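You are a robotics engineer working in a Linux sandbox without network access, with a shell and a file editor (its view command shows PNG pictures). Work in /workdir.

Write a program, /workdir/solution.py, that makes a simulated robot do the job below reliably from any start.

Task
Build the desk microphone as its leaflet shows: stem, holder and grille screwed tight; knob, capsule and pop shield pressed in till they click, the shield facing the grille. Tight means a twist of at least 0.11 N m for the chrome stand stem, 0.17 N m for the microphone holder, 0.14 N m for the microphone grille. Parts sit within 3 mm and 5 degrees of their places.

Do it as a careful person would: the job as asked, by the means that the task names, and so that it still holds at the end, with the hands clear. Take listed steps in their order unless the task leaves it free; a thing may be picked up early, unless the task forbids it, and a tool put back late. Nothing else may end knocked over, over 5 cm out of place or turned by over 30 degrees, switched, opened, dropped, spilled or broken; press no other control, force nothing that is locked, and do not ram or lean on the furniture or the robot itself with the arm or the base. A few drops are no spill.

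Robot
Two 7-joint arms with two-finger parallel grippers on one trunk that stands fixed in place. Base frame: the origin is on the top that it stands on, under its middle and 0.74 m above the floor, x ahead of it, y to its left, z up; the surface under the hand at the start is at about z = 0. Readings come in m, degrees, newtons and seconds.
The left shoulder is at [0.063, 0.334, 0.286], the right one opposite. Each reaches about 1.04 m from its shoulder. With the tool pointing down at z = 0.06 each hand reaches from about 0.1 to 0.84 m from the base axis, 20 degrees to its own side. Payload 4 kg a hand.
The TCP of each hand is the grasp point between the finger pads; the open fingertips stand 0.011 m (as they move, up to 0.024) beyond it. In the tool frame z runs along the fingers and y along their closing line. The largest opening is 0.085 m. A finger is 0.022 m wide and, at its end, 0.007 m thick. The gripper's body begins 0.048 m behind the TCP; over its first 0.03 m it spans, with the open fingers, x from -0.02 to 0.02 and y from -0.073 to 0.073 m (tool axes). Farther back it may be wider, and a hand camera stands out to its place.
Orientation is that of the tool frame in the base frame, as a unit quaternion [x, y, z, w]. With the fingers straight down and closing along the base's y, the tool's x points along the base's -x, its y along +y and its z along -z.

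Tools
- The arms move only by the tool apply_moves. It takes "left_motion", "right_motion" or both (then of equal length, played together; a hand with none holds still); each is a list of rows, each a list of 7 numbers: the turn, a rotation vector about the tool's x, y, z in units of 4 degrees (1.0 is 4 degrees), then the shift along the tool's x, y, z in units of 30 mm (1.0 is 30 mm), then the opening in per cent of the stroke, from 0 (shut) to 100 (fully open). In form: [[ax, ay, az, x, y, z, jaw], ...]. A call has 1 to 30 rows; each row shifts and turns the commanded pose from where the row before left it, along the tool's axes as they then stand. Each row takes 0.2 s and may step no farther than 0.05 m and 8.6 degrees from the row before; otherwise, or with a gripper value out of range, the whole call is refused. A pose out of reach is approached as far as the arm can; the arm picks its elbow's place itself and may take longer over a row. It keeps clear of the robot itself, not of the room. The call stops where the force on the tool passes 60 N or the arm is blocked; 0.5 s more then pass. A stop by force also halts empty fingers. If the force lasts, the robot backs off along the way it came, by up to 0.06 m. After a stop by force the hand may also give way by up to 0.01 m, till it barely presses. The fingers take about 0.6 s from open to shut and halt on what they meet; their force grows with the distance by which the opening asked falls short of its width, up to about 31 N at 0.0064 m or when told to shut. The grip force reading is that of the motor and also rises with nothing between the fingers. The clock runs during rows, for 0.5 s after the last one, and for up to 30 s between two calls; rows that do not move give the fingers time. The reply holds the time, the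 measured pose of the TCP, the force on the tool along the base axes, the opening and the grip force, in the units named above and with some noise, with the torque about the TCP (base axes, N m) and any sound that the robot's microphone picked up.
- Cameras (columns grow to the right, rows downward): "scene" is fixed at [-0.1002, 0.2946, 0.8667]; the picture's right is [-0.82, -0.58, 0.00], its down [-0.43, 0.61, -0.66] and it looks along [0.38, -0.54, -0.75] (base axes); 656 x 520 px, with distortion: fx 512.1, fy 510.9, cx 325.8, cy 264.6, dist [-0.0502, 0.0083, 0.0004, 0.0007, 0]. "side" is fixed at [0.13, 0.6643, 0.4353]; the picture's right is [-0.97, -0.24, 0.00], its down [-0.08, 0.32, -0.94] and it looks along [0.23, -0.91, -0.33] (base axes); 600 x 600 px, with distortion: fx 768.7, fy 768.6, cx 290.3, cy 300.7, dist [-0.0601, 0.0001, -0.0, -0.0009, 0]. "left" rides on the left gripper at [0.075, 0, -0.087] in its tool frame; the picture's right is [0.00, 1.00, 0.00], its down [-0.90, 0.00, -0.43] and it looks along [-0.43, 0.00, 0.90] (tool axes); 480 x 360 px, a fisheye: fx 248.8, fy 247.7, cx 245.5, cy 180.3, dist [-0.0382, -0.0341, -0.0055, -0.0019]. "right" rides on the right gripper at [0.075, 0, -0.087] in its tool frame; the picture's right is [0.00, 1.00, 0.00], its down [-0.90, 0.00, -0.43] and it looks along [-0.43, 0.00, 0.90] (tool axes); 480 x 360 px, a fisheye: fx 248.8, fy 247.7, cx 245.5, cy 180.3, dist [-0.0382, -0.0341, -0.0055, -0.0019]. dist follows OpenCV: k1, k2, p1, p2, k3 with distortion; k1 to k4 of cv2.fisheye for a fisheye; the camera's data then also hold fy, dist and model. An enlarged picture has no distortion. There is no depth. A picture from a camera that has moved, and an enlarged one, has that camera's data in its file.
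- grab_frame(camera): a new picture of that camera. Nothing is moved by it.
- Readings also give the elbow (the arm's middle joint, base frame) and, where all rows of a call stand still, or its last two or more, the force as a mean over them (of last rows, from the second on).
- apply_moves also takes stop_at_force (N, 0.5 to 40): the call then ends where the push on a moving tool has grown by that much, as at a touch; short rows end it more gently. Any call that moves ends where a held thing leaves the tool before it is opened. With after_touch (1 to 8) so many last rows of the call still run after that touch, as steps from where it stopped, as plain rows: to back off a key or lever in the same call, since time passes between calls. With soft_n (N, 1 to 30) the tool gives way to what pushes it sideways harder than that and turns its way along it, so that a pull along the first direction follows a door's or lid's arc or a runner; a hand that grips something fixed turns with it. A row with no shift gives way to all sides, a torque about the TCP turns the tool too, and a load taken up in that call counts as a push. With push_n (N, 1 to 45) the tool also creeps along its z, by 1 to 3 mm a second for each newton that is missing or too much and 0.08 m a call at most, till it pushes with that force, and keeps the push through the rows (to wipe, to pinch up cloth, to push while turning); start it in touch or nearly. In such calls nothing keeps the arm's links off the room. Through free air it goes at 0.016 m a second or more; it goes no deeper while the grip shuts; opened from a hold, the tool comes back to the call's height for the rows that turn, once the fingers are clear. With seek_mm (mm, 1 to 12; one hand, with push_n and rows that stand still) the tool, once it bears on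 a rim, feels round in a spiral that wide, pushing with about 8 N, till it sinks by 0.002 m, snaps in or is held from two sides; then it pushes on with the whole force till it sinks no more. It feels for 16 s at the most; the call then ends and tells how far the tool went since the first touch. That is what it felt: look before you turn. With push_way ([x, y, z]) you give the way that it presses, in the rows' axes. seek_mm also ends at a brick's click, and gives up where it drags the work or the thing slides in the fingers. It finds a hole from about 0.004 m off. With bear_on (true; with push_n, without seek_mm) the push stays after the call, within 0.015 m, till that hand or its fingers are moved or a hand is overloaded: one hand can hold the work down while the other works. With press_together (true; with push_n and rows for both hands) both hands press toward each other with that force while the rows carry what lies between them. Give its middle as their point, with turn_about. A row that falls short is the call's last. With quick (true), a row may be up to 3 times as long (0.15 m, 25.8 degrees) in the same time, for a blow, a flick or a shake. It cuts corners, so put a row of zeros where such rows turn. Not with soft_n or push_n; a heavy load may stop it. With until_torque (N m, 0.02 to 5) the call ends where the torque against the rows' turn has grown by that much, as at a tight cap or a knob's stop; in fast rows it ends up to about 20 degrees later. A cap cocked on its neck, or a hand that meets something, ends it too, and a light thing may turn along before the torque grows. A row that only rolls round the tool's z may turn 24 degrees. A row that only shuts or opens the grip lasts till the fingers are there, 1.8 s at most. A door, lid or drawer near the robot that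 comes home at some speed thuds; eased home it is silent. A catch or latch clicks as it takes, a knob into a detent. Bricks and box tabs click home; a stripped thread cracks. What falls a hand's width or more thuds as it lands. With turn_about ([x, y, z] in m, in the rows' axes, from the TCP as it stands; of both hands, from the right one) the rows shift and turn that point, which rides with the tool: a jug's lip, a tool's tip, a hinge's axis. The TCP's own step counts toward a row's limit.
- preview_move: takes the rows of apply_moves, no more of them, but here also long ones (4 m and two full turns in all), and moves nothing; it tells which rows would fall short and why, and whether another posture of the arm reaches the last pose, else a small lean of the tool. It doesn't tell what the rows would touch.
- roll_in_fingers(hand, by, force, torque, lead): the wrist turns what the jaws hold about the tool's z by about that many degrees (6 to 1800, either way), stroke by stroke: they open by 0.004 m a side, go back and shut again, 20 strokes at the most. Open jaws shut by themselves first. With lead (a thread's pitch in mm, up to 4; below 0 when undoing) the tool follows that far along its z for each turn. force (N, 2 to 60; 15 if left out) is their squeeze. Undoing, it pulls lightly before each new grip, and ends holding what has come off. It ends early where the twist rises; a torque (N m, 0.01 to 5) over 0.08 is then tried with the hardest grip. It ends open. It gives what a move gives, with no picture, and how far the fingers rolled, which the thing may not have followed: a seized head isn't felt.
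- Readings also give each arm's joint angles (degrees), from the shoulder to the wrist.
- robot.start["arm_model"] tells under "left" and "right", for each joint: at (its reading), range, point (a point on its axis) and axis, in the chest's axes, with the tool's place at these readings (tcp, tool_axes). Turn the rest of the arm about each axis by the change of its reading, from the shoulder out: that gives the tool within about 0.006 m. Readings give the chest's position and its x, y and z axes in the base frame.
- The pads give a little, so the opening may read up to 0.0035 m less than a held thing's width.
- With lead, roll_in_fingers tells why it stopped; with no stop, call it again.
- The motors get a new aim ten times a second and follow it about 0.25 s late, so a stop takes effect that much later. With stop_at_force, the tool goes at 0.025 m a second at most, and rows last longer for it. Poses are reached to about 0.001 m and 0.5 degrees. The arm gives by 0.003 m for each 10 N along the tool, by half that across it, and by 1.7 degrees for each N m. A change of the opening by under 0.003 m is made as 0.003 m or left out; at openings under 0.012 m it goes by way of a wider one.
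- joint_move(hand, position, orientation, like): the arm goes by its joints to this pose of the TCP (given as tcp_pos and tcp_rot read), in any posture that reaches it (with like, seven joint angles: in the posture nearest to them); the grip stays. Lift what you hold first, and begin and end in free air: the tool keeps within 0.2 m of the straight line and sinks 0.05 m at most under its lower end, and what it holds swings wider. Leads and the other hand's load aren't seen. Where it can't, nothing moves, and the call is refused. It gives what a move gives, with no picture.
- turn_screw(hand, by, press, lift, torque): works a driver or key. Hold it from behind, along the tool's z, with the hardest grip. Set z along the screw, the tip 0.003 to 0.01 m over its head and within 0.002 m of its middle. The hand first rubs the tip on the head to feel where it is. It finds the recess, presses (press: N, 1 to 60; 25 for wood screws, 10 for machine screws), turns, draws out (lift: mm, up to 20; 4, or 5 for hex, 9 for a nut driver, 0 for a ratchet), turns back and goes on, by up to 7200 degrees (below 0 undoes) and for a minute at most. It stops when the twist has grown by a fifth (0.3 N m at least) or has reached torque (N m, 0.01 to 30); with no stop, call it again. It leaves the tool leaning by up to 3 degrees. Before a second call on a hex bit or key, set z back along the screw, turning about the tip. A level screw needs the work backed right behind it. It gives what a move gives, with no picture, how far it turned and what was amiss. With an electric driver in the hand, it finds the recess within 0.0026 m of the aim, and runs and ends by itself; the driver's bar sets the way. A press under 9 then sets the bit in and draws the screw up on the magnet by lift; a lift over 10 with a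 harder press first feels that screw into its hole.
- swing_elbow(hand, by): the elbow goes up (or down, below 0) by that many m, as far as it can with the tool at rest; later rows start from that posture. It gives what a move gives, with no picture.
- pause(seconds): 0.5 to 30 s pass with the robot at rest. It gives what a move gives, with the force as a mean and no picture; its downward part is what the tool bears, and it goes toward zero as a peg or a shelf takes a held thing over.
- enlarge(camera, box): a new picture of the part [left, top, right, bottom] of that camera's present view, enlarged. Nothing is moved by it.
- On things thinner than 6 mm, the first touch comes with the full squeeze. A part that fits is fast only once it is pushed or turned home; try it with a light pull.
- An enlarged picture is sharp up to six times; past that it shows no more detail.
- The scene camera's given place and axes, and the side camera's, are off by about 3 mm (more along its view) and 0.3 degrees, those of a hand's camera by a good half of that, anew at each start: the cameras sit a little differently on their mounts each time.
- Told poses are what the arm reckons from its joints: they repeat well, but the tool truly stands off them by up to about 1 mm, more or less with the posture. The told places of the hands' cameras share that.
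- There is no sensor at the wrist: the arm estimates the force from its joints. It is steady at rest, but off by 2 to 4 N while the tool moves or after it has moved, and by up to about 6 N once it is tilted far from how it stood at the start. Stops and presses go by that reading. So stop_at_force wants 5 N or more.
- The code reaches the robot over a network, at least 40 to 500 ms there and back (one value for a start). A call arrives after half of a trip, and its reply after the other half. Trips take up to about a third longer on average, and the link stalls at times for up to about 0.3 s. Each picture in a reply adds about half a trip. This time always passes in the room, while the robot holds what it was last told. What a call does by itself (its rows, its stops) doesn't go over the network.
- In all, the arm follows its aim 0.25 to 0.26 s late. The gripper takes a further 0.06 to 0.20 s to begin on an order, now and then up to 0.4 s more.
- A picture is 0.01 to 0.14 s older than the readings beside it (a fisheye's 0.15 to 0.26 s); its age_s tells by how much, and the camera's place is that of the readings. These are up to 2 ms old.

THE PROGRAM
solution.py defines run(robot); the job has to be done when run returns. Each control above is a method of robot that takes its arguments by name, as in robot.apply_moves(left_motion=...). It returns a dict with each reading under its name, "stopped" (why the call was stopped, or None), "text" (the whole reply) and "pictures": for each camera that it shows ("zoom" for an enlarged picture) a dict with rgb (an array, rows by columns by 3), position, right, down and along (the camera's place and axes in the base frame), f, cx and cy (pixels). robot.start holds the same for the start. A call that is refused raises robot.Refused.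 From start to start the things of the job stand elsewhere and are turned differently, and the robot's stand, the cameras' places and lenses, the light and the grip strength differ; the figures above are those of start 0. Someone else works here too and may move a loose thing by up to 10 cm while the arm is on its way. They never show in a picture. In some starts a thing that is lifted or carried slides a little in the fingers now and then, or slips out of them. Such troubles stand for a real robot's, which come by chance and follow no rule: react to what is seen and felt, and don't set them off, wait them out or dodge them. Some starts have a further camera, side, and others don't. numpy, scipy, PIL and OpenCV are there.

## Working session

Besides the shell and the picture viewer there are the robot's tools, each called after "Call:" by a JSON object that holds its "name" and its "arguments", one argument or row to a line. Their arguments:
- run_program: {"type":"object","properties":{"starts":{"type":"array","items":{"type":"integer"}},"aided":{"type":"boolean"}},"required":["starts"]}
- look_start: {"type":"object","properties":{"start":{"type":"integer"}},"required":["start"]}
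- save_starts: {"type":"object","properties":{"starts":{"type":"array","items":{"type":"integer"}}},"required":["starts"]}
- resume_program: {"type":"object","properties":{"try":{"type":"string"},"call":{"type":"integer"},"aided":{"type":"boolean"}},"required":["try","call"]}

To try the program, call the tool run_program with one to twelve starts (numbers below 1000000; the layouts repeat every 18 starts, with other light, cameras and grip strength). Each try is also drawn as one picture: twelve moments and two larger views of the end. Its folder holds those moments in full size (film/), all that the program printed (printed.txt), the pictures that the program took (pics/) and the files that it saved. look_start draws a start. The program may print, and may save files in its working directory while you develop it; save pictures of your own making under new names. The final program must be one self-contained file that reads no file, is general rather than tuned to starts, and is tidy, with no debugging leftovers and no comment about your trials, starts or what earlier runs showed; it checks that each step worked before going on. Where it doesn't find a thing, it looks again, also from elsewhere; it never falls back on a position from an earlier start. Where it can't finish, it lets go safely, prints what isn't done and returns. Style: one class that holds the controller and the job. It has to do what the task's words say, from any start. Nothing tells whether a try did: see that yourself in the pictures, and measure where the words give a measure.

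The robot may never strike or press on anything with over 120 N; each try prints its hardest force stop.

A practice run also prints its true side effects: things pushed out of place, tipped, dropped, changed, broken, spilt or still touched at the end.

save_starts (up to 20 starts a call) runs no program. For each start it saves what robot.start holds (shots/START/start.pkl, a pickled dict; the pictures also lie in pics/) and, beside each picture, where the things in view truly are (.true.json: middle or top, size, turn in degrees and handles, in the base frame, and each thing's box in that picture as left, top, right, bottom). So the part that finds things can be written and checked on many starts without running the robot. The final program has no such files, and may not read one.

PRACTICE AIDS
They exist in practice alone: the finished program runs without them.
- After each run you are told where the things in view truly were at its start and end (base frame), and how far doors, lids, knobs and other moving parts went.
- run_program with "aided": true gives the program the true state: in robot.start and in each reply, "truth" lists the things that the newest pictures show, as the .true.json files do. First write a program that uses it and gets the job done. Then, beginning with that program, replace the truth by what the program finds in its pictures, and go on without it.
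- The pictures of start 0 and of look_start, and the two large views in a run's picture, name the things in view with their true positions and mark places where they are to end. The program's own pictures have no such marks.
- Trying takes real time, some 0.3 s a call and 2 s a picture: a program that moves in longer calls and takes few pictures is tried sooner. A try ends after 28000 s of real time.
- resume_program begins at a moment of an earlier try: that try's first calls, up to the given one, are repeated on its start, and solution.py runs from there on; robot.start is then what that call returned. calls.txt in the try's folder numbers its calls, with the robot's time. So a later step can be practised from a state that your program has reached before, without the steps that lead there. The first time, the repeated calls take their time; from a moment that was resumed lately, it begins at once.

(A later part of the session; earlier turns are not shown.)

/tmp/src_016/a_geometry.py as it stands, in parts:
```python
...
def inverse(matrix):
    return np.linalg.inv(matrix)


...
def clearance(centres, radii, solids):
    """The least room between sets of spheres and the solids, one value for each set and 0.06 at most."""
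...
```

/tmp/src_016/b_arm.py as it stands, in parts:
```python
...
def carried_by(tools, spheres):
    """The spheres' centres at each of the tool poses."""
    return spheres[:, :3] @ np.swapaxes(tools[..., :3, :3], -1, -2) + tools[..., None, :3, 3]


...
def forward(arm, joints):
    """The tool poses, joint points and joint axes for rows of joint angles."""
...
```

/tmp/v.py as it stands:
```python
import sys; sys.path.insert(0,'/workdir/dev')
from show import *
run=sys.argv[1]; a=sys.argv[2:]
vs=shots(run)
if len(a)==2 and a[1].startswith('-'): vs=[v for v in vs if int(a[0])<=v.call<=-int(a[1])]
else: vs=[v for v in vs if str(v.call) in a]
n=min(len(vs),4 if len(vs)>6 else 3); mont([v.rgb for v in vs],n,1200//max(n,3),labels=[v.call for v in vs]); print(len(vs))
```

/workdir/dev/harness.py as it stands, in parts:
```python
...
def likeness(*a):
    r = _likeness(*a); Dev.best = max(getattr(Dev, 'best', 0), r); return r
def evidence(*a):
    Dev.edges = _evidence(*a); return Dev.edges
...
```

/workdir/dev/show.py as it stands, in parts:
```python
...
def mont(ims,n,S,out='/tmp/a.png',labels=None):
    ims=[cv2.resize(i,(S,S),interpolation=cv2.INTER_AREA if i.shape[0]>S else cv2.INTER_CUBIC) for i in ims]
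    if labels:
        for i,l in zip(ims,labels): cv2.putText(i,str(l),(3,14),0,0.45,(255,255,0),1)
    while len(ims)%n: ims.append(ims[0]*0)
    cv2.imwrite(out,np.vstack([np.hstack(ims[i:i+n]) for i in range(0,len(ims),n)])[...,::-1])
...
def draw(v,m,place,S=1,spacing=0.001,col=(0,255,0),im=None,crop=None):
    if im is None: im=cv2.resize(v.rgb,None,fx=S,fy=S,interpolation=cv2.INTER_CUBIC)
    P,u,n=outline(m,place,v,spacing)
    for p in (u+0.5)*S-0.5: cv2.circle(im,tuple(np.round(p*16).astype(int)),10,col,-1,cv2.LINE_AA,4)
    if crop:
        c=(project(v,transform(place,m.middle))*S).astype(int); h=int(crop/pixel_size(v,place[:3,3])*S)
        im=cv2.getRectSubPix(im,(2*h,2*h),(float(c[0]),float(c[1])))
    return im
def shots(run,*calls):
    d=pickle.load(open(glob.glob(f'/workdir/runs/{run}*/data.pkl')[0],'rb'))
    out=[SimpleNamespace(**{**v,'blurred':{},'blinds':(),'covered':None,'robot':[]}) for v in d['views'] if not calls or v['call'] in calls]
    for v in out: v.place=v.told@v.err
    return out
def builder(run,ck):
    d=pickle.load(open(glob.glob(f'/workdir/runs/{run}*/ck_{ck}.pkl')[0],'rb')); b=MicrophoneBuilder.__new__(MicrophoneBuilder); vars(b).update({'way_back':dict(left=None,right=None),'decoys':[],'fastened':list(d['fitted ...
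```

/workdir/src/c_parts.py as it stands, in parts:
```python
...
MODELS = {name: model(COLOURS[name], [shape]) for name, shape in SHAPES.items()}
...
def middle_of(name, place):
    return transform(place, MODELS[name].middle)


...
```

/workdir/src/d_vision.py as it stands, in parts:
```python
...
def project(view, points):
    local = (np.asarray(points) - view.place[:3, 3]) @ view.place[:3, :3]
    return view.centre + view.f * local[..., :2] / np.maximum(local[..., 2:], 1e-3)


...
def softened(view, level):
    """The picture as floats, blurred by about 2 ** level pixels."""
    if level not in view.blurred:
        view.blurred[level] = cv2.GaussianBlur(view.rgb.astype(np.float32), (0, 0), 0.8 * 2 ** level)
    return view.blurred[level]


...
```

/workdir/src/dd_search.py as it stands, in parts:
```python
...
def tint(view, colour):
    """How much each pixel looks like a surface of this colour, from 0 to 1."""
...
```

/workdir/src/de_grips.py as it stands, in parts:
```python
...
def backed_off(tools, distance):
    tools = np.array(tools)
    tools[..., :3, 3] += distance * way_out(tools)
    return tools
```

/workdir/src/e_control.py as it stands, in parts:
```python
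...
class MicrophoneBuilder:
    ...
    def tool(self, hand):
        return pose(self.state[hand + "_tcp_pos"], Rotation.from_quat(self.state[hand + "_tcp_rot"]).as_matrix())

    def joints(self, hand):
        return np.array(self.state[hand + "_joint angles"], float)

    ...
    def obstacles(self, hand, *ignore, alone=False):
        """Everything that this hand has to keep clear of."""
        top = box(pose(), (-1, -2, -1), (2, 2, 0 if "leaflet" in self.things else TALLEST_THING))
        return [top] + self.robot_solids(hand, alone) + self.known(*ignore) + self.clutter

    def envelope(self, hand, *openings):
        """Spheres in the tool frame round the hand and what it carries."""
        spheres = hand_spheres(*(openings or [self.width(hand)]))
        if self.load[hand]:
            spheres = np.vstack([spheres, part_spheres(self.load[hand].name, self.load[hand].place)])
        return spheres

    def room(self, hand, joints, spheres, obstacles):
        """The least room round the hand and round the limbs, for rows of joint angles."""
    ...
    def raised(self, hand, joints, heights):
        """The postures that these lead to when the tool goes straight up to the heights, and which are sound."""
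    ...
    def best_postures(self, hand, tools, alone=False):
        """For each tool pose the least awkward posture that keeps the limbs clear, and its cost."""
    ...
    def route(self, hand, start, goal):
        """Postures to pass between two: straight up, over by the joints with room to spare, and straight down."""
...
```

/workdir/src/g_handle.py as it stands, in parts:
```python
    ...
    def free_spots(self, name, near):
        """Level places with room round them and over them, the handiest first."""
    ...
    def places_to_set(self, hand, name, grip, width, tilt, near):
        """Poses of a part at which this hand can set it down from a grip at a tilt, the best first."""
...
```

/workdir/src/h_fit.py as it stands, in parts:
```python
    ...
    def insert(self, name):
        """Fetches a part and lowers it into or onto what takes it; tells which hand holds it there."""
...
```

```bash
cd /workdir; cut -c1-220 runs/020_start4/log.txt | head -60; echo; cut -c1-220 runs/020_start5/log.txt | tail -42
```

```text
[52 118s] ck survey
[61 130s] examine knob True seen 0.76 [ 108.57 -151.32    8.4 ] tilt 0.0 
[63 134s] take knob left None slant 0 w 22/34
[74 146s] load knob seen 0.79 foot [ 1.09 -0.12 25.98] axis [ 0.32 -0.02] moved 1.13 mm 0.4 deg w 22.0
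[77 150s] load knob seen 0.77 foot [ 1.23 -0.1  25.75] axis [ 0.19 -0.03] moved 0.27 mm 0.1 deg w 22.0
[78 150s] seat knob [ 0.3   0.81 -0.42] seen 0.65
[85 158s] ck knobover
[87 161s] apply_moves {'stop_at_force': 5}  STOP: stopped in row 6 (left hand): the force on the tool changed by as much as was asked []
[88 162s] entered True [ 1.25 -0.53  3.18] [2.2, -1.2, 0.0]
[89 164s] bore 12 [ 1.25 -0.53  3.18] [ 1.35 -0.93  1.78] [0.9, 2.5, 11.7]
[90 166s] apply_moves {'push_n': 18}  STOP:  ['heard: snap']
[90 166s] bore 18 [ 1.35 -0.93  1.78] [ 1.   -1.02  0.78] [0.4, 3.3, 17.6]
[104 184s] on seat knob seen 0.73 [ 0.04 -0.45 -0.34] tilt 0.2 yaw 0.0
[104 184s] ck knob
[113 196s] examine stem True seen 0.49 [426.55 -35.36   9.69] tilt 90.1 
[115 204s] take stem left 0 slant 30 w 18/30
[126 216s] load stem seen 0.33 foot [-23.63  -0.07  35.39] axis [49.74  0.04] moved 0.77 mm 0.3 deg w 18.9
[137 238s] load stem seen 0.57 foot [-23.74  -0.15  35.63] axis [49.76  0.09] moved 0.27 mm 0.1 deg w 18.9
[152 261s] joint_move {'hand': 'left'}  STOP: stopped (left hand): the force on the tool passed its limit at 60 N (the readings are from after the stop) []
   FAILED: the left arm finds no way to its side
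[152 261s] ck trouble152
[152 261s] look_round None
   FAILED: the left arm finds no way to its side
[152 261s] ck trouble152
[152 261s] look_round None
   FAILED: the left arm finds no way to its side
[152 261s] ck trouble152
[152 261s] look_round None
   FAILED: the left arm finds no way to its side
[152 261s] ck trouble152
[152 261s] look_round None
   FAILED: the left arm finds no way to its side
[152 261s] ck trouble152
[152 261s] Traceback (most recent call last):
  File "solution.py", line 2008, in run
    script(b, resumed)
    ~~~~~~^^^^^^^^^^^^
  File "solution.py", line 2020, in script
    b.fit_part(name)
    ~~~~~~~~~~^^^^^^
  File "solution.py", line 1982, in fit_part
    super().fit_part(name); self.checkpoint(name)
    ~~~~~~~~~~~~~~~~^^^^^^
  File "solution.py", line 1872, in fit_part
    self.empty_hands()
    ~~~~~~~~~~~~~~~~^^
  File "solution.py", line 1985, in empty_hands
    if Dev.troubles > Dev.most: raise KeyError('too many troubles')
                                ^^^^^^^^^^^^^^^^^^^^^^^^^^^^^^^^^^^
KeyError: 'too many troubles'


[286 576s] take holder left None slant 0 w 51/63
[297 588s] load holder seen 0.76 foot [-0.93  0.18 42.71] axis [-0.09  0.03] moved 1.07 mm 0.0 deg w 51.2
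[300 599s] load holder seen 0.75 foot [-0.9   0.19 42.74] axis [-0.11  0.04] moved 0.04 mm 0.0 deg w 51.2
[301 599s] seat holder [-2.1  -1.   -0.09] seen 0.72
[308 608s] ck holderover
[310 611s] apply_moves {'stop_at_force': 5}  STOP: stopped in row 5 (left hand): the force on the tool changed by as much as was asked []
[311 612s] entered True [0.39 0.26 5.05] [2.3, -1.9, 1.1]
[312 662s] roll_in_fingers {'hand': 'left', 'by': 720, 'lead': 2.0, 'force': 15, 'torque': 0.2465} 720.0 STOP:  []
[313 702s] roll_in_fingers {'hand': 'left', 'by': 720, 'lead': 2.0, 'force': 15, 'torque': 0.2465} 350.0 STOP: the twist at the wrist rose to the torque asked for []
[322 717s] on seat holder seen 0.78 [-0.16  0.11  0.78] tilt 0.1 yaw -0.0
[322 717s] ck holder
[331 728s] examine body True seen 0.71 [ 86.37 158.37  20.66] tilt 89.6 
[335 742s] take body left 0 slant 45 w 42/54
[352 761s] load body seen 0.19 foot [-34.63   0.33  45.56] axis [40.78  0.12] moved 1.29 mm 0.3 deg w 41.6
   FAILED: there is no free spot for the body
[352 761s] ck trouble352
   FAILED: there is no free spot for the body
[353 766s] ck trouble353
   FAILED: there is no free spot for the body
[355 771s] ck trouble355
   FAILED: there is no free spot for the body
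[357 776s] ck trouble357
   FAILED: there is no free spot for the body
[359 781s] ck trouble359
[359 781s] Traceback (most recent call last):
  File "solution.py", line 2008, in run
    script(b, resumed)
    ~~~~~~^^^^^^^^^^^^
  File "solution.py", line 2020, in script
    b.fit_part(name)
    ~~~~~~~~~~^^^^^^
  File "solution.py", line 1982, in fit_part
    super().fit_part(name); self.checkpoint(name)
    ~~~~~~~~~~~~~~~~^^^^^^
  File "solution.py", line 1872, in fit_part
    self.empty_hands()
    ~~~~~~~~~~~~~~~~^^
  File "solution.py", line 1985, in empty_hands
    if Dev.troubles > Dev.most: raise KeyError('too many troubles')
                                ^^^^^^^^^^^^^^^^^^^^^^^^^^^^^^^^^^^
KeyError: 'too many troubles'
```

View /workdir/runs/020_start4/film.png

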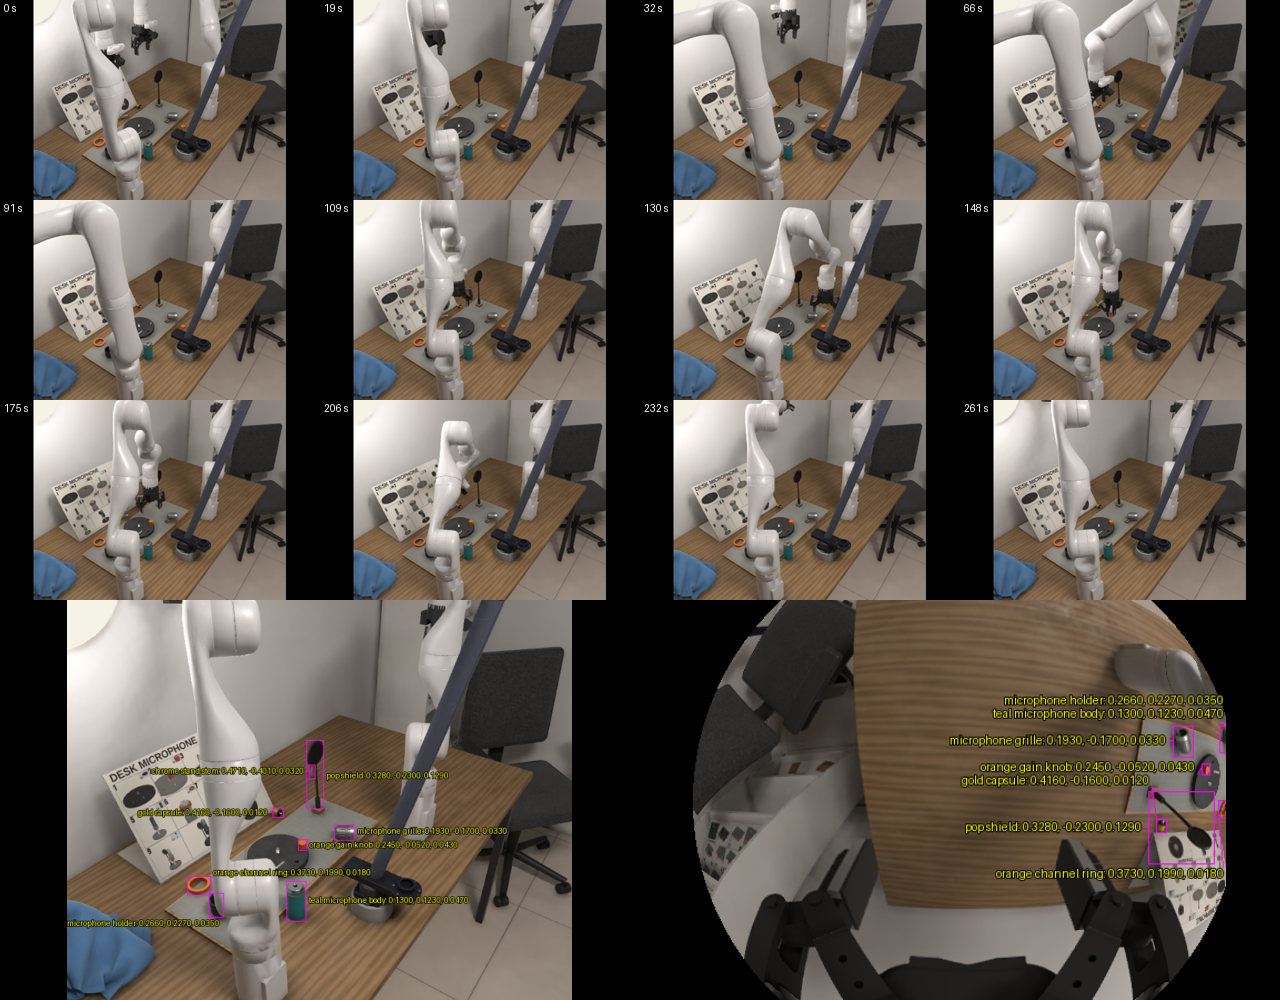

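```bash
cd /workdir && awk '/^(1[2-5][0-9]) /{p=1} p' runs/020_start4/full.txt | grep -E '^[0-9]+ |left_tcp_pos|left_joint|left_elbow|left_ft|left_tcp_rot' | grep -vE 'right' | awk '/^[0-9]/{printf "\n%s %s ",$1,$2; next} {sub(/^[a-z_ ]*:/,""); printf "%s",$0}' | sed -n '8,45p' | cut -c1-230
```

```text
126 enlarge 
127 apply_moves  [0.4216, -0.0407, 0.4011] [-0.462, 0.848, 0.124, 0.228] [-0.3, 0.5, -3.4] [59.9, 38.8, -2.7, 41.1, 30.1, 113.0, 69.4] [0.1969, 0.1051, 0.614]
128 joint_move  [0.5377, -0.0483, 0.4906] [-0.624, 0.672, -0.162, 0.364] [-0.3, 2.0, -4.8] [58.8, 30.5, -1.6, 49.6, 46.6, 88.9, 37.8] [0.1751, 0.15, 0.648]
129 joint_move  [0.5985, -0.0679, 0.624] [0.649, -0.497, 0.459, -0.347] [-0.1, 3.7, -3.9] [58.3, 21.9, 0.7, 58.5, 61.9, 63.6, 6.6] [0.1469, 0.1992, 0.6759]
130 joint_move  [0.5826, -0.1028, 0.7495] [0.584, -0.394, 0.679, -0.207] [2.2, 1.7, -5.2] [57.0, 13.8, 1.0, 66.5, 78.8, 39.9, -24.4] [0.1189, 0.2491, 0.6939]
131 joint_move  [0.5795, -0.2141, 0.7322] [0.536, -0.412, 0.735, -0.058] [3.2, 2.2, -4.9] [56.3, 20.0, 1.9, 65.5, 91.5, 21.5, -48.3] [0.1449, 0.213, 0.681]
132 joint_move  [0.554, -0.3122, 0.6603] [0.53, -0.463, 0.702, 0.108] [3.5, 3.1, -4.3] [53.3, 26.4, -1.1, 64.4, 107.4, 4.5, -74.5] [0.1759, 0.1829, 0.6628]
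133 joint_move  [0.5131, -0.3744, 0.5434] [0.575, -0.525, 0.579, 0.244] [3.6, 1.5, -3.1] [53.7, 32.6, 1.9, 63.1, 116.0, -14.7, -95.5] [0.1992, 0.1511, 0.6399]
134 joint_move  [0.4668, -0.3808, 0.3997] [0.666, -0.553, 0.385, 0.319] [1.7, 0.6, -1.5] [53.3, 38.7, 4.2, 62.1, 126.4, -33.8, -118.3] [0.2219, 0.122, 0.6141]
135 apply_moves  [0.4664, -0.3813, 0.0773] [0.666, -0.553, 0.385, 0.32] [3.5, 0.5, -2.2] [23.0, 83.2, -66.0, 76.6, 133.8, 16.9, -63.9] [0.4479, 0.176, 0.3411]
136 pause  [0.4664, -0.3813, 0.0775] [0.666, -0.553, 0.385, 0.32] [4.0, 0.5, -2.4] [23.0, 83.1, -65.8, 76.6, 133.7, 16.8, -63.9] [0.447, 0.1751, 0.3419]
137 enlarge 
138 apply_moves  [0.467, -0.3813, 0.0676] [0.667, -0.552, 0.386, 0.319] [2.4, 0.1, -3.2] [22.9, 84.7, -66.5, 76.3, 135.2, 17.2, -63.8] [0.4489, 0.176, 0.331]
139 apply_moves  [0.4664, -0.3816, 0.0421] [0.666, -0.553, 0.385, 0.32] [3.0, -1.0, -2.7] [22.7, 88.6, -68.0, 75.4, 138.6, 17.9, -63.4] [0.4509, 0.1759, 0.3021]
140 pause  [0.4664, -0.3816, 0.0416] [0.666, -0.553, 0.385, 0.32] [3.0, -1.0, -2.7] [22.8, 88.6, -68.0, 75.3, 138.7, 17.9, -63.4] [0.4509, 0.1759, 0.3021]
141 apply_moves  [0.4661, -0.3808, 0.0424] [0.666, -0.553, 0.385, 0.319] [1.0, -1.0, -2.2] [22.7, 88.3, -67.7, 75.6, 139.3, 17.8, -64.4] [0.4509, 0.1759, 0.3049]
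142 pause  [0.4662, -0.3808, 0.0423] [0.666, -0.553, 0.385, 0.32] [1.1, -1.0, -2.2] [22.7, 88.2, -67.6, 75.6, 139.3, 17.8, -64.4] [0.4509, 0.1759, 0.3049]
143 apply_moves  [0.4662, -0.3807, 0.0422] [0.666, -0.553, 0.385, 0.32] [1.1, -1.0, -2.2] [22.7, 88.3, -67.6, 75.6, 139.3, 17.8, -64.4] [0.4509, 0.1759, 0.3049]
144 pause  [0.4662, -0.3808, 0.0423] [0.666, -0.553, 0.385, 0.32] [1.1, -0.9, -2.2] [22.7, 88.2, -67.6, 75.6, 139.3, 17.8, -64.4] [0.4509, 0.1759, 0.3049]
145 apply_moves  [0.4667, -0.3814, 0.0418] [0.666, -0.553, 0.385, 0.32] [1.6, 0.0, -0.7] [22.9, 88.2, -67.5, 75.3, 139.1, 17.6, -64.3] [0.451, 0.1751, 0.3052]
146 apply_moves  [0.4665, -0.3818, 0.0389] [0.666, -0.553, 0.386, 0.32] [1.5, -0.5, -0.5] [22.8, 88.9, -67.9, 75.2, 139.7, 17.7, -64.2] [0.4509, 0.1762, 0.3001]
147 pause  [0.4665, -0.3817, 0.0388] [0.665, -0.552, 0.386, 0.322] [1.5, -0.3, 1.3] [22.7, 89.1, -68.1, 75.2, 140.1, 17.7, -64.2] [0.452, 0.1771, 0.298]
148 apply_moves  [0.4666, -0.3818, 0.0373] [0.666, -0.552, 0.386, 0.321] [2.5, 0.4, -2.5] [22.7, 89.3, -68.2, 75.2, 140.2, 17.7, -64.2] [0.4521, 0.1771, 0.2971]
149 apply_moves  [0.4664, -0.3819, 0.1077] [0.666, -0.552, 0.386, 0.321] [2.7, -0.3, -1.6] [23.5, 78.3, -63.2, 77.1, 129.8, 14.8, -65.1] [0.4399, 0.1741, 0.3769]
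150 apply_moves  [0.4654, -0.3816, 0.4797] [0.666, -0.553, 0.384, 0.321] [3.3, 1.4, -3.2] [56.2, 37.9, 11.6, 49.3, 132.5, -45.2, -131.8] [0.2089, 0.1172, 0.6171]
151 joint_move  [0.659, -0.2208, 0.6825] [0.633, -0.284, 0.688, 0.21] [3.7, 0.5, -4.4] [47.8, 26.8, 8.1, 61.3, 87.7, -0.4, -84.2] [0.192, 0.1921, 0.6609]
152 joint_move  [0.6809, -0.0565, 0.6492] [0.747, -0.167, 0.641, 0.05] [-2.3, 1.4, -7.2] [45.2, 17.9, 5.0, 69.1, 59.1, 26.8, -54.0] [0.155, 0.242, 0.686]
```

```bash
cd /workdir && cat > /tmp/a1.py <<'EOF'
import sys; sys.path.insert(0,'/workdir/dev')
from show import *
b=builder('020_start4','trouble152')
for n in ('wall','leaflet','board'): print(n,b.things[n][:3,3])
q=b.joints('left'); print(q)
t,p,_=forward(b.arms['left'],q[None]); print(t[0],p[0])
print(b.room('left',q[None],b.envelope('left'),b.obstacles('left')))
EOF
python3 /tmp/a1.py; tail -30 runs/020_start4/full.txt | cut -c1-300
```

```text
wall [0.671 0.    0.   ]
leaflet [0.453 0.034 0.   ]
board [ 0.269 -0.     0.   ]
[ 45.2  17.9   5.   69.1  59.1  26.8 -54. ]
[[ 0.123 -0.313  0.942  0.681]
 [-0.185 -0.94  -0.288 -0.056]
 [ 0.975 -0.139 -0.173  0.649]
 [ 0.     0.     0.     1.   ]] [[ 0.06   0.33   0.158]
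 [ 0.064  0.334  0.286]
 [ 0.114  0.292  0.486]
 [ 0.155  0.242  0.686]
 [ 0.309  0.102  0.697]
 [ 0.39   0.033  0.703]
 [ 0.547 -0.015  0.673]]
(array([-0.04]), array([0.06]))
right_tcp_rot: [-0.003, 1.0, -0.001, 0.002]
right_ft_force: [1.9, 2.1, -1.5]
right_moment: [-0.34, 0.43, 0.0]
right_gripper_width: 0.0851
right_grasp_force: 0.1
right_joint angles: [-64.6, 5.8, 3.1, 83.2, -0.4, 90.8, -112.0]
right_elbow: [0.073, -0.371, 0.704]
chest position: [-0.0001, 0.0, 0.2858]
chest axes: [[1.0, 0.0, 0.0], [0.0, 1.0, 0.0], [0.0, 0.0, 1.0]]
152 joint_move {'hand': 'left'} time: 260.9
left_tcp_pos: [0.6809, -0.0565, 0.6492]
left_tcp_rot: [0.747, -0.167, 0.641, 0.05]
left_ft_force: [-2.3, 1.4, -7.2]
left_moment: [0.0, -0.79, -0.23]
left_gripper_width: 0.0315
left_grasp_force: 0.3
left_joint angles: [45.2, 17.9, 5.0, 69.1, 59.1, 26.8, -54.0]
left_elbow: [0.155, 0.242, 0.686]
right_tcp_pos: [0.2003, -0.6599, 0.4002]
right_tcp_rot: [-0.003, 1.0, -0.001, 0.002]
right_ft_force: [0.0, 2.2, -0.9]
right_moment: [-0.36, 0.04, 0.14]
right_gripper_width: 0.0851
right_grasp_force: 0.0
right_joint angles: [-64.6, 5.8, 3.1, 83.2, -0.4, 90.8, -112.0]
right_elbow: [0.074, -0.3708, 0.704]
chest position: [-0.0001, 0.0, 0.2858]
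chest axes: [[1.0, 0.0001, 0.0], [-0.0001, 1.0, 0.0], [0.0, 0.0, 1.0]]
stops so far: 1, the hardest at 60 N
stopped (left hand): the force on the tool passed its limit at 60 N (the readings are from after the stop); the commanded pose is now the measured one
```

```bash
cd /workdir && cat > /tmp/a2.py <<'EOF'
import sys; sys.path.insert(0,'/workdir/dev')
from show import *
import time
for ck in ('trouble352','trouble359'):
    b=builder('020_start5',ck); hand='left'
    q=b.joints(hand); print(q, b.tool(hand)[:3,3], b.tool(hand)[:3,2])
    print(b.room(hand,q[None],b.envelope(hand),b.obstacles(hand)))
    load=b.load[hand]; grip=inverse(load.place)
    t=time.time(); places=b.places_to_set(hand,'body',grip,load.width,0,b.tool(hand)[:3,3]); print(len(places),time.time()-t, b.free_spots('body',b.tool(hand)[:3,3]))
    if len(places):
        tools=backed_off(places[:12]@grip,0.04); sp=b.envelope(hand)
        print(clearance(carried_by(tools,sp),sp[:,3],b.obstacles(hand)))
        J,c=b.best_postures(hand,tools); print(c)
        for j in J[:4]: print(j, b.route(hand,q,j) is not None, b.room(hand,j[None],sp,b.obstacles(hand)))
        for h in (0.14,0.19,0.25,0.32,0.4,0.48): print(h,b.raised(hand,np.array([q,J[0]]),h))
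EOF
python3 /tmp/a2.py;  awk '/^(33[0-9]) /{p=1} p' runs/020_start5/full.txt | grep -E '^[0-9]+ |left_tcp_pos|left_joint|left_tcp_rot' | grep -vE 'right' | awk '/^[0-9]/{printf "\n%s %s ",$1,$2; next} {sub(/^[a-z_ ]*:/,""); printf "%s",$0}' | sed -n '2,26p' | cut -c1-230
```

```text
[131.3  35.2  -9.1 139.7  40.2  52.3  -0.8] [0.077 0.158 0.099] [ 0.703  0.022 -0.711]
(array([0.056]), array([0.059]))
10 0.09919095039367676 [array([ 0.47, -0.38,  0.  ]), array([ 0.41, -0.42,  0.  ]), array([ 0.31, -0.46,  0.  ]), array([ 0.37, -0.48,  0.  ]), array([ 0.47, -0.44,  0.  ]), array([ 0.43, -0.5 ,  0.  ])]
[0.04  0.04  0.033 0.04  0.015 0.035 0.024 0.014 0.04  0.023]
[0.378 0.346 1.087 0.443 1.679 0.575 0.479   inf 1.136 3.27 ]
[ 53.41   64.3     0.     55.143 -54.26   39.228  83.121] False (array([0.04]), array([0.06]))
[ 55.818  65.115   0.     53.195 -42.801  24.947  57.024] False (array([0.04]), array([0.06]))
[ 61.375  63.94  -35.     68.079  92.346  34.059 -81.04 ] False (array([0.033]), array([0.033]))
[ 74.069  75.275   0.     29.203  37.089  41.966 -55.278] False (array([0.04]), array([0.06]))
0.14 (array([[131.093,  26.805,  -9.1  , 138.259,  34.93 ,  59.407,   7.372],
       [ 53.408,  60.99 ,   0.   ,  53.99 , -50.143,  41.966,  77.702]]), array([ True,  True]))
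0.19 (array([[130.663,  17.42 ,  -9.1  , 135.121,  30.558,  69.214,  15.98 ],
       [ 53.407,  57.778,   0.   ,  51.357, -45.636,  45.892,  71.452]]), array([ True,  True]))
0.25 (array([[129.975,   8.201,  -9.1  , 129.677,  27.842,  81.284,  24.56 ],
       [ 53.405,  54.951,   0.   ,  46.11 , -40.794,  51.786,  64.112]]), array([ True,  True]))
0.32 (array([[129.082,   0.552,  -9.1  , 121.478,  27.124,  94.649,  33.055],
       [ 53.403,  53.597,   0.   ,  36.105, -36.059,  60.704,  55.628]]), array([ True,  True]))
0.4 (array([[128.156,  -4.44 ,  -9.1  , 110.116,  28.574, 108.518,  41.877],
       [ 53.401,  58.743,   0.   ,  10.181, -31.651,  78.028,  43.304]]), array([ True,  True]))
0.48 (array([[127.574,  -6.085,  -9.1  ,  96.745,  32.188, 121.154,  50.818],
       [ 53.398,  63.985,   0.   , -14.532, -29.26 ,  94.311,  33.277]]), array([False, False]))
[124.3   7.2 -15.3 128.5  27.8  83.6  24.9] [0.077 0.159 0.26 ] [ 0.703  0.023 -0.711]
(array([0.056]), array([0.06]))
10 0.10159444808959961 [array([ 0.47, -0.38,  0.  ]), array([ 0.41, -0.42,  0.  ]), array([ 0.31, -0.46,  0.  ]), array([ 0.37, -0.48,  0.  ]), array([ 0.47, -0.44,  0.  ]), array([ 0.43, -0.5 ,  0.  ])]
[0.04  0.04  0.033 0.04  0.015 0.035 0.024 0.04  0.014 0.023]
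[0.328 0.301 1.19  0.399 1.75  0.53  0.434 1.091   inf 3.225]
[ 53.41   64.3     0.     55.143 -54.26   39.228  83.121] False (array([0.04]), array([0.06]))
[ 55.818  65.115   0.     53.195 -42.801  24.947  57.024] False (array([0.04]), array([0.06]))
[ 61.375  63.94  -35.     68.079  92.346  34.059 -81.04 ] False (array([0.033]), array([0.033]))
[ 74.069  75.275   0.     29.203  37.089  41.966 -55.278] False (array([0.04]), array([0.06]))
0.14 (array([[124.3  ,   7.2  , -15.3  , 128.5  ,  27.8  ,  83.6  ,  24.9  ],
       [ 53.408,  60.99 ,   0.   ,  53.99 , -50.143,  41.966,  77.702]]), array([ True,  True]))
0.19 (array([[124.3  ,   7.2  , -15.3  , 128.5  ,  27.8  ,  83.6  ,  24.9  ],
       [ 53.407,  57.778,   0.   ,  51.357, -45.636,  45.892,  71.452]]), array([ True,  True]))
0.25 (array([[124.3  ,   7.2  , -15.3  , 128.5  ,  27.8  ,  83.6  ,  24.9  ],
       [ 53.405,  54.951,   0.   ,  46.11 , -40.794,  51.786,  64.112]]), array([ True,  True]))
0.32 (array([[122.982,   0.664, -15.3  , 121.301,  27.086,  94.692,  32.914],
       [ 53.403,  53.597,   0.   ,  36.105, -36.059,  60.704,  55.628]]), array([ True,  True]))
0.4 (array([[121.401,  -4.443, -15.3  , 109.926,  28.417, 108.189,  42.467],
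       [ 53.401,  58.743,   0.   ,  10.181, -31.651,  78.028,  43.304]]), array([ True,  True]))
0.48 (array([[120.41 ,  -6.126, -15.3  ,  96.542,  31.991, 120.622,  51.757],
       [ 53.398,  63.985,   0.   , -14.532, -29.26 ,  94.311,  33.277]]), array([False, False]))
330 enlarge 
331 enlarge 
332 apply_moves  [0.1389, 0.1276, 0.1445] [0.966, -0.259, -0.002, 0.001] [72.6, 3.8, 4.9, 139.4, -1.0, 36.9, -37.0]
333 apply_moves  [0.139, 0.1283, 0.3197] [0.966, -0.259, 0.001, 0.0] [65.5, -12.4, -2.1, 114.8, -0.4, 77.5, -37.6]
334 joint_move  [0.0767, 0.1583, 0.3194] [-0.014, 0.925, 0.008, 0.379] [125.9, 0.7, -12.0, 121.3, 27.1, 94.5, 33.4]
335 apply_moves  [0.077, 0.1588, 0.0986] [-0.015, 0.924, 0.008, 0.381] [130.6, 35.5, -9.8, 139.5, 40.3, 52.6, -0.9]
336 pause  [0.0768, 0.1586, 0.0991] [-0.015, 0.925, 0.008, 0.379] [130.5, 35.2, -9.9, 139.6, 40.3, 52.5, -0.8]
337 enlarge 
338 apply_moves  [0.0768, 0.1586, 0.099] [-0.015, 0.925, 0.008, 0.379] [130.5, 35.2, -9.9, 139.6, 40.3, 52.5, -0.8]
339 apply_moves  [0.077, 0.1581, 0.029] [-0.014, 0.925, 0.008, 0.379] [135.3, 49.5, -3.3, 139.7, 49.3, 39.8, -12.0]
340 pause  [0.0772, 0.1582, 0.0292] [-0.015, 0.925, 0.008, 0.379] [135.3, 49.5, -3.3, 139.7, 49.4, 39.8, -12.0]
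341 apply_moves  [0.076, 0.1585, 0.0292] [-0.015, 0.925, 0.008, 0.38] [135.4, 49.5, -3.5, 139.6, 49.1, 39.9, -12.0]
342 pause  [0.0761, 0.1585, 0.0292] [-0.015, 0.925, 0.008, 0.379] [135.4, 49.5, -3.5, 139.6, 49.2, 39.9, -12.0]
343 apply_moves  [0.0768, 0.1581, 0.0281] [-0.015, 0.925, 0.008, 0.38] [135.3, 49.7, -3.2, 139.7, 49.5, 39.7, -12.1]
344 pause  [0.0767, 0.1581, 0.0282] [-0.015, 0.925, 0.008, 0.379] [135.3, 49.7, -3.2, 139.7, 49.5, 39.7, -12.1]
345 apply_moves  [0.077, 0.1583, 0.0293] [-0.015, 0.925, 0.008, 0.379] [135.3, 49.5, -3.3, 139.7, 49.4, 39.8, -12.0]
346 pause  [0.0769, 0.1583, 0.0292] [-0.015, 0.925, 0.008, 0.379] [135.3, 49.5, -3.3, 139.7, 49.4, 39.8, -12.0]
347 enlarge 
348 apply_moves  [0.0768, 0.1585, 0.0293] [-0.015, 0.925, 0.009, 0.379] [135.2, 49.5, -3.4, 139.7, 49.3, 39.9, -11.9]
349 pause  [0.0768, 0.1585, 0.0293] [-0.015, 0.925, 0.009, 0.379] [135.2, 49.5, -3.4, 139.7, 49.3, 39.9, -11.9]
350 apply_moves  [0.0771, 0.158, 0.0997] [-0.016, 0.925, 0.006, 0.38] [131.2, 35.1, -9.1, 139.7, 40.2, 52.3, -0.7]
351 pause  [0.0771, 0.158, 0.0994] [-0.015, 0.925, 0.006, 0.38] [131.3, 35.2, -9.1, 139.7, 40.2, 52.3, -0.8]
352 enlarge 
353 apply_moves  [0.0765, 0.1583, 0.1399] [-0.015, 0.925, 0.006, 0.38] [129.1, 27.0, -11.7, 138.2, 35.5, 60.1, 6.2]
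354 pause  [0.0765, 0.1583, 0.1394] [-0.015, 0.925, 0.006, 0.38] [129.2, 27.2, -11.6, 138.2, 35.5, 60.0, 6.1]
```

```bash
cd /workdir && grep -nE 'grille|FAILED|look_round|found' runs/020_start0/log.txt | cut -c1-200 | tail -42
```

```text
87:[540 1040s] examine grille True seen 0.62 [ 169.6  -380.11   20.53] tilt 89.4 
88:[552 1074s] take grille right 0 slant 61 w 41/53
89:   FAILED: the grille slipped out of the fingers
91:   FAILED: a part slipped out of the fingers
93:[574 1097s] look_round None
94:[597 1140s] found {'shield': [379, -380, 129], 'grille': [176, -345, 22]}
95:[610 1162s] on seat grille seen 0.25
96:[619 1178s] examine grille True seen 0.67 [ 176.26 -343.88   21.06] tilt 89.2 
97:[625 1200s] take grille right 0 slant 44 w 41/53
98:[642 1218s] load grille seen 0.68 foot [-12.07  -0.06  28.16] axis [40.82 -0.01] moved 0.74 mm 0.4 deg w 41.6
99:[653 1236s] load grille seen 0.70 foot [-11.06  -0.13  29.66] axis [39.68 -0.02] moved 1.81 mm 1.6 deg w 41.2
101:[671 1265s] examine grille True seen 0.62 [ 268.72 -500.88   26.06] tilt 0.0 
102:[673 1271s] take grille right None slant 0 w 41/53
103:[690 1290s] load grille seen 0.74 foot [ 0.97  0.19 35.16] axis [0.74 0.01] moved 1.27 mm 0.7 deg w 41.2
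104:[697 1302s] load grille seen 0.66 foot [ 0.98  0.15 34.68] axis [1.51 0.01] moved 0.48 mm 0.8 deg w 41.2
105:[698 1302s] seat grille [-0.12 -0.45  0.23] seen 0.65
106:[700 1306s] ck grilleover
113:[735 1474s] on seat grille seen 0.63 [ 0.31 -0.25  0.93] tilt 0.1 yaw 0.0
114:[735 1474s] ck grille
```

```bash
cd /workdir && grep -h 'on seat' runs/020_*/log.txt | awk '{print $5,$7}' | sort | awk '{a[$1]=a[$1]" "$2} END{for(k in a) print k,a[k]}'; echo; grep -h 'examine' runs/020_*/log.txt | awk '{print $4,$7}' | sort | awk '{a[$1]=a[$1]" "$2} END{for(k in a) print k,a[k]}'; echo;  grep -h ' load ' runs/020_*/log.txt | awk '{print $4,$6}' | sort | awk '{a[$1]=a[$1]" "$2} END{for(k in a) print k,a[k]}'; echo; grep -h ' seat ' runs/020_*/log.txt | grep -v 'on seat' | awk '{print $4,$NF}' | sort | awk '{a[$1]=a[$1]" "$2} END{for(k in a) print k,a[k]}'; cat > /tmp/tr.sh <<'EOF'
#!/bin/bash
# usage: tr.sh RUN hand lo hi
python3 - "$@" <<'PY'
import sys,re,glob
run,hand,lo,hi=sys.argv[1],sys.argv[2],int(sys.argv[3]),int(sys.argv[4])
t=open(glob.glob(f'/workdir/runs/{run}*/full.txt')[0]).read()
for blk in re.split(r'\n(?=\d+ [a-z_]+ \{)',t):
    n=int(blk.split()[0])
    if lo<=n<=hi:
        g=lambda k:(re.search(hand+'_'+k+r': (.*)',blk) or [0,''])[1]
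        ex=[l[:90] for l in blk.split('\n') if l.startswith(('stopped','heard'))]
        print(n,blk.split()[1][:5],g('tcp_pos'),g('ft_force'),g('gripper_width'),g('grasp_force'),g('joint angles') if len(sys.argv)>5 else '',*ex)
PY
EOF
chmod +x /tmp/tr.sh; /tmp/tr.sh 020_start0 right 552 574; python3 /tmp/v.py 020_start0 552 -572
```

```text
capsule  0.55 0.57 0.57 0.58
body  0.43 0.46 0.49 0.49
grille  0.25 0.61 0.61 0.62 0.63
ring  0.67 0.69 0.70 0.71
shield  0.53 0.55 0.59 0.59
knob  0.72 0.72 0.73 0.73 0.73 0.75
holder  0.71 0.73 0.75 0.78 0.78
stem  0.60 0.61 0.61 0.62 0.63

capsule  0.57 0.57 0.57 0.61
body  0.49 0.52 0.62 0.71 0.71 0.71
grille  0.53 0.55 0.55 0.56 0.59 0.60 0.62 0.62 0.65 0.65 0.67
ring  0.76 0.76 0.78 0.79 0.80
shield  0.56 0.58 0.60 0.63
knob  0.69 0.70 0.70 0.71 0.72 0.74 0.76 0.76
holder  0.78 0.78 0.79 0.83 0.85
stem  0.38 0.42 0.46 0.49 0.49 0.51 0.56 0.59 0.61 0.64 0.65 0.67

capsule  0.55 0.56 0.56 0.58 0.59 0.60 0.62 0.62
body  0.19 0.68 0.73 0.73 0.75 0.75 0.77 0.77 0.77 0.83 0.85
grille  0.55 0.57 0.60 0.60 0.60 0.60 0.61 0.63 0.63 0.63 0.63 0.65 0.65 0.66 0.68 0.69 0.70 0.71 0.74 0.80
ring  0.76 0.77 0.77 0.78 0.78 0.78 0.80 0.80 0.80 0.82
shield  0.55 0.55 0.60 0.60 0.64 0.64 0.66 0.66 0.67 0.76 0.77 0.78
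knob  0.68 0.69 0.72 0.73 0.74 0.75 0.75 0.75 0.76 0.77 0.77 0.77 0.77 0.79 0.79 0.82
holder  0.68 0.70 0.72 0.73 0.73 0.74 0.75 0.75 0.76 0.76
stem  0.29 0.33 0.33 0.37 0.38 0.41 0.44 0.44 0.44 0.46 0.49 0.51 0.51 0.53 0.53 0.53 0.53 0.54 0.55 0.56 0.57 0.58 0.58 0.62

capsule  0.67 0.69 0.69 0.70
body  0.67 0.67 0.72 0.73
grille  0.63 0.65 0.65 0.67
ring  0.65 0.66 0.66 0.67
shield  0.69 0.70 0.71 0.72
knob  0.65 0.69 0.71 0.71 0.73 0.74
holder  0.72 0.74 0.74 0.74 0.75
stem  0.75 0.76 0.76 0.77 0.78
552 apply [0.1775, -0.4017, 0.0993] [-1.4, -1.5, -0.7] 0.0532 0.1 
553 pause [0.1775, -0.4017, 0.0993] [-1.6, -1.6, -1.0] 0.0532 0.1 
554 enlar     
555 apply [0.1773, -0.4032, 0.0993] [-0.9, -2.1, -0.8] 0.0532 0.0 
556 apply [0.1656, -0.3902, 0.0318] [-1.9, -1.1, 0.2] 0.0532 0.1 
557 pause [0.1656, -0.39, 0.032] [-1.9, -1.2, 0.5] 0.0532 0.0 
558 apply [0.1642, -0.3897, 0.0321] [-2.2, -0.4, 0.3] 0.0532 0.1 
559 pause [0.1642, -0.3897, 0.032] [-2.1, -0.4, 0.5] 0.0532 0.0 
560 apply [0.1652, -0.3901, 0.0319] [-2.1, -1.0, 1.5] 0.0532 0.1 
561 pause [0.1651, -0.3902, 0.0319] [-2.1, -1.1, 1.4] 0.0532 0.0 
562 apply [0.1651, -0.3902, 0.0319] [-2.1, -1.0, 1.5] 0.0532 0.1 
563 pause [0.1651, -0.3902, 0.0319] [-2.1, -1.1, 1.5] 0.0532 0.0 
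564 enlar     
565 apply [0.165, -0.3903, 0.0317] [-2.0, -1.0, 1.6] 0.042 31.0 
566 pause [0.165, -0.3903, 0.0317] [-1.9, -0.7, 1.5] 0.042 30.7 
567 apply [0.1773, -0.4028, 0.0994] [-0.1, -1.4, -0.2] 0.042 0.1 
568 pause [0.1773, -0.4029, 0.0992] [-0.1, -1.5, -0.1] 0.0 24.7 
569 enlar     
571 pause [0.1773, -0.4029, 0.0993] [-0.2, -1.5, -0.2] 0.0 24.5 
572 enlar     
573 apply [0.1773, -0.4029, 0.0993] [-0.1, -1.6, -0.2] 0.0 24.8 
574 apply [0.1898, -0.4158, 0.1667] [-1.5, -2.2, 0.3] 0.0 24.8 
4
```

View /tmp/a.png

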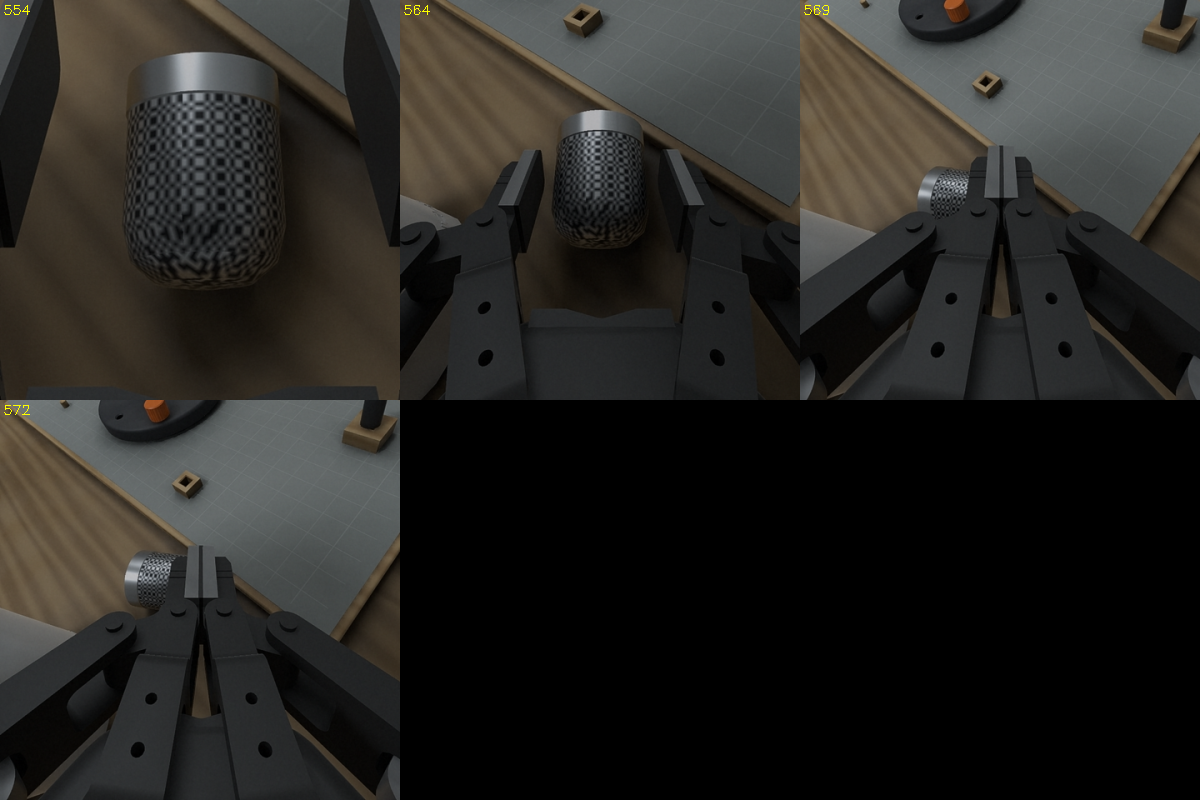

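```bash
cd /workdir && cat > /tmp/a3.py <<'EOF'
import sys; sys.path.insert(0,'/workdir/dev')
from show import *
b=builder('020_start5','trouble352'); vs=shots('020_start5',337,347,352)
l=b.load['left']; v=vs[-1]; v.carried=[]
P=v.tool@l.place; m=MODELS['body']
print(evidence(m,P,[v]),likeness(m,P,[v]))
mont([vs[0].rgb,vs[1].rgb,v.rgb,draw(v,m,P),(np.dstack([tint(v,'teal')]*3)*255).astype(np.uint8)],3,400)
print(cv2.cvtColor(softened(v,0)/255,cv2.COLOR_RGB2HSV)[tuple(project(v,middle_of('body',P)).astype(int)[::-1])])
EOF
python3 /tmp/a3.py
```

```text
0.7091567367931915 0.19116808
[30.756  0.118  0.26 ]
```

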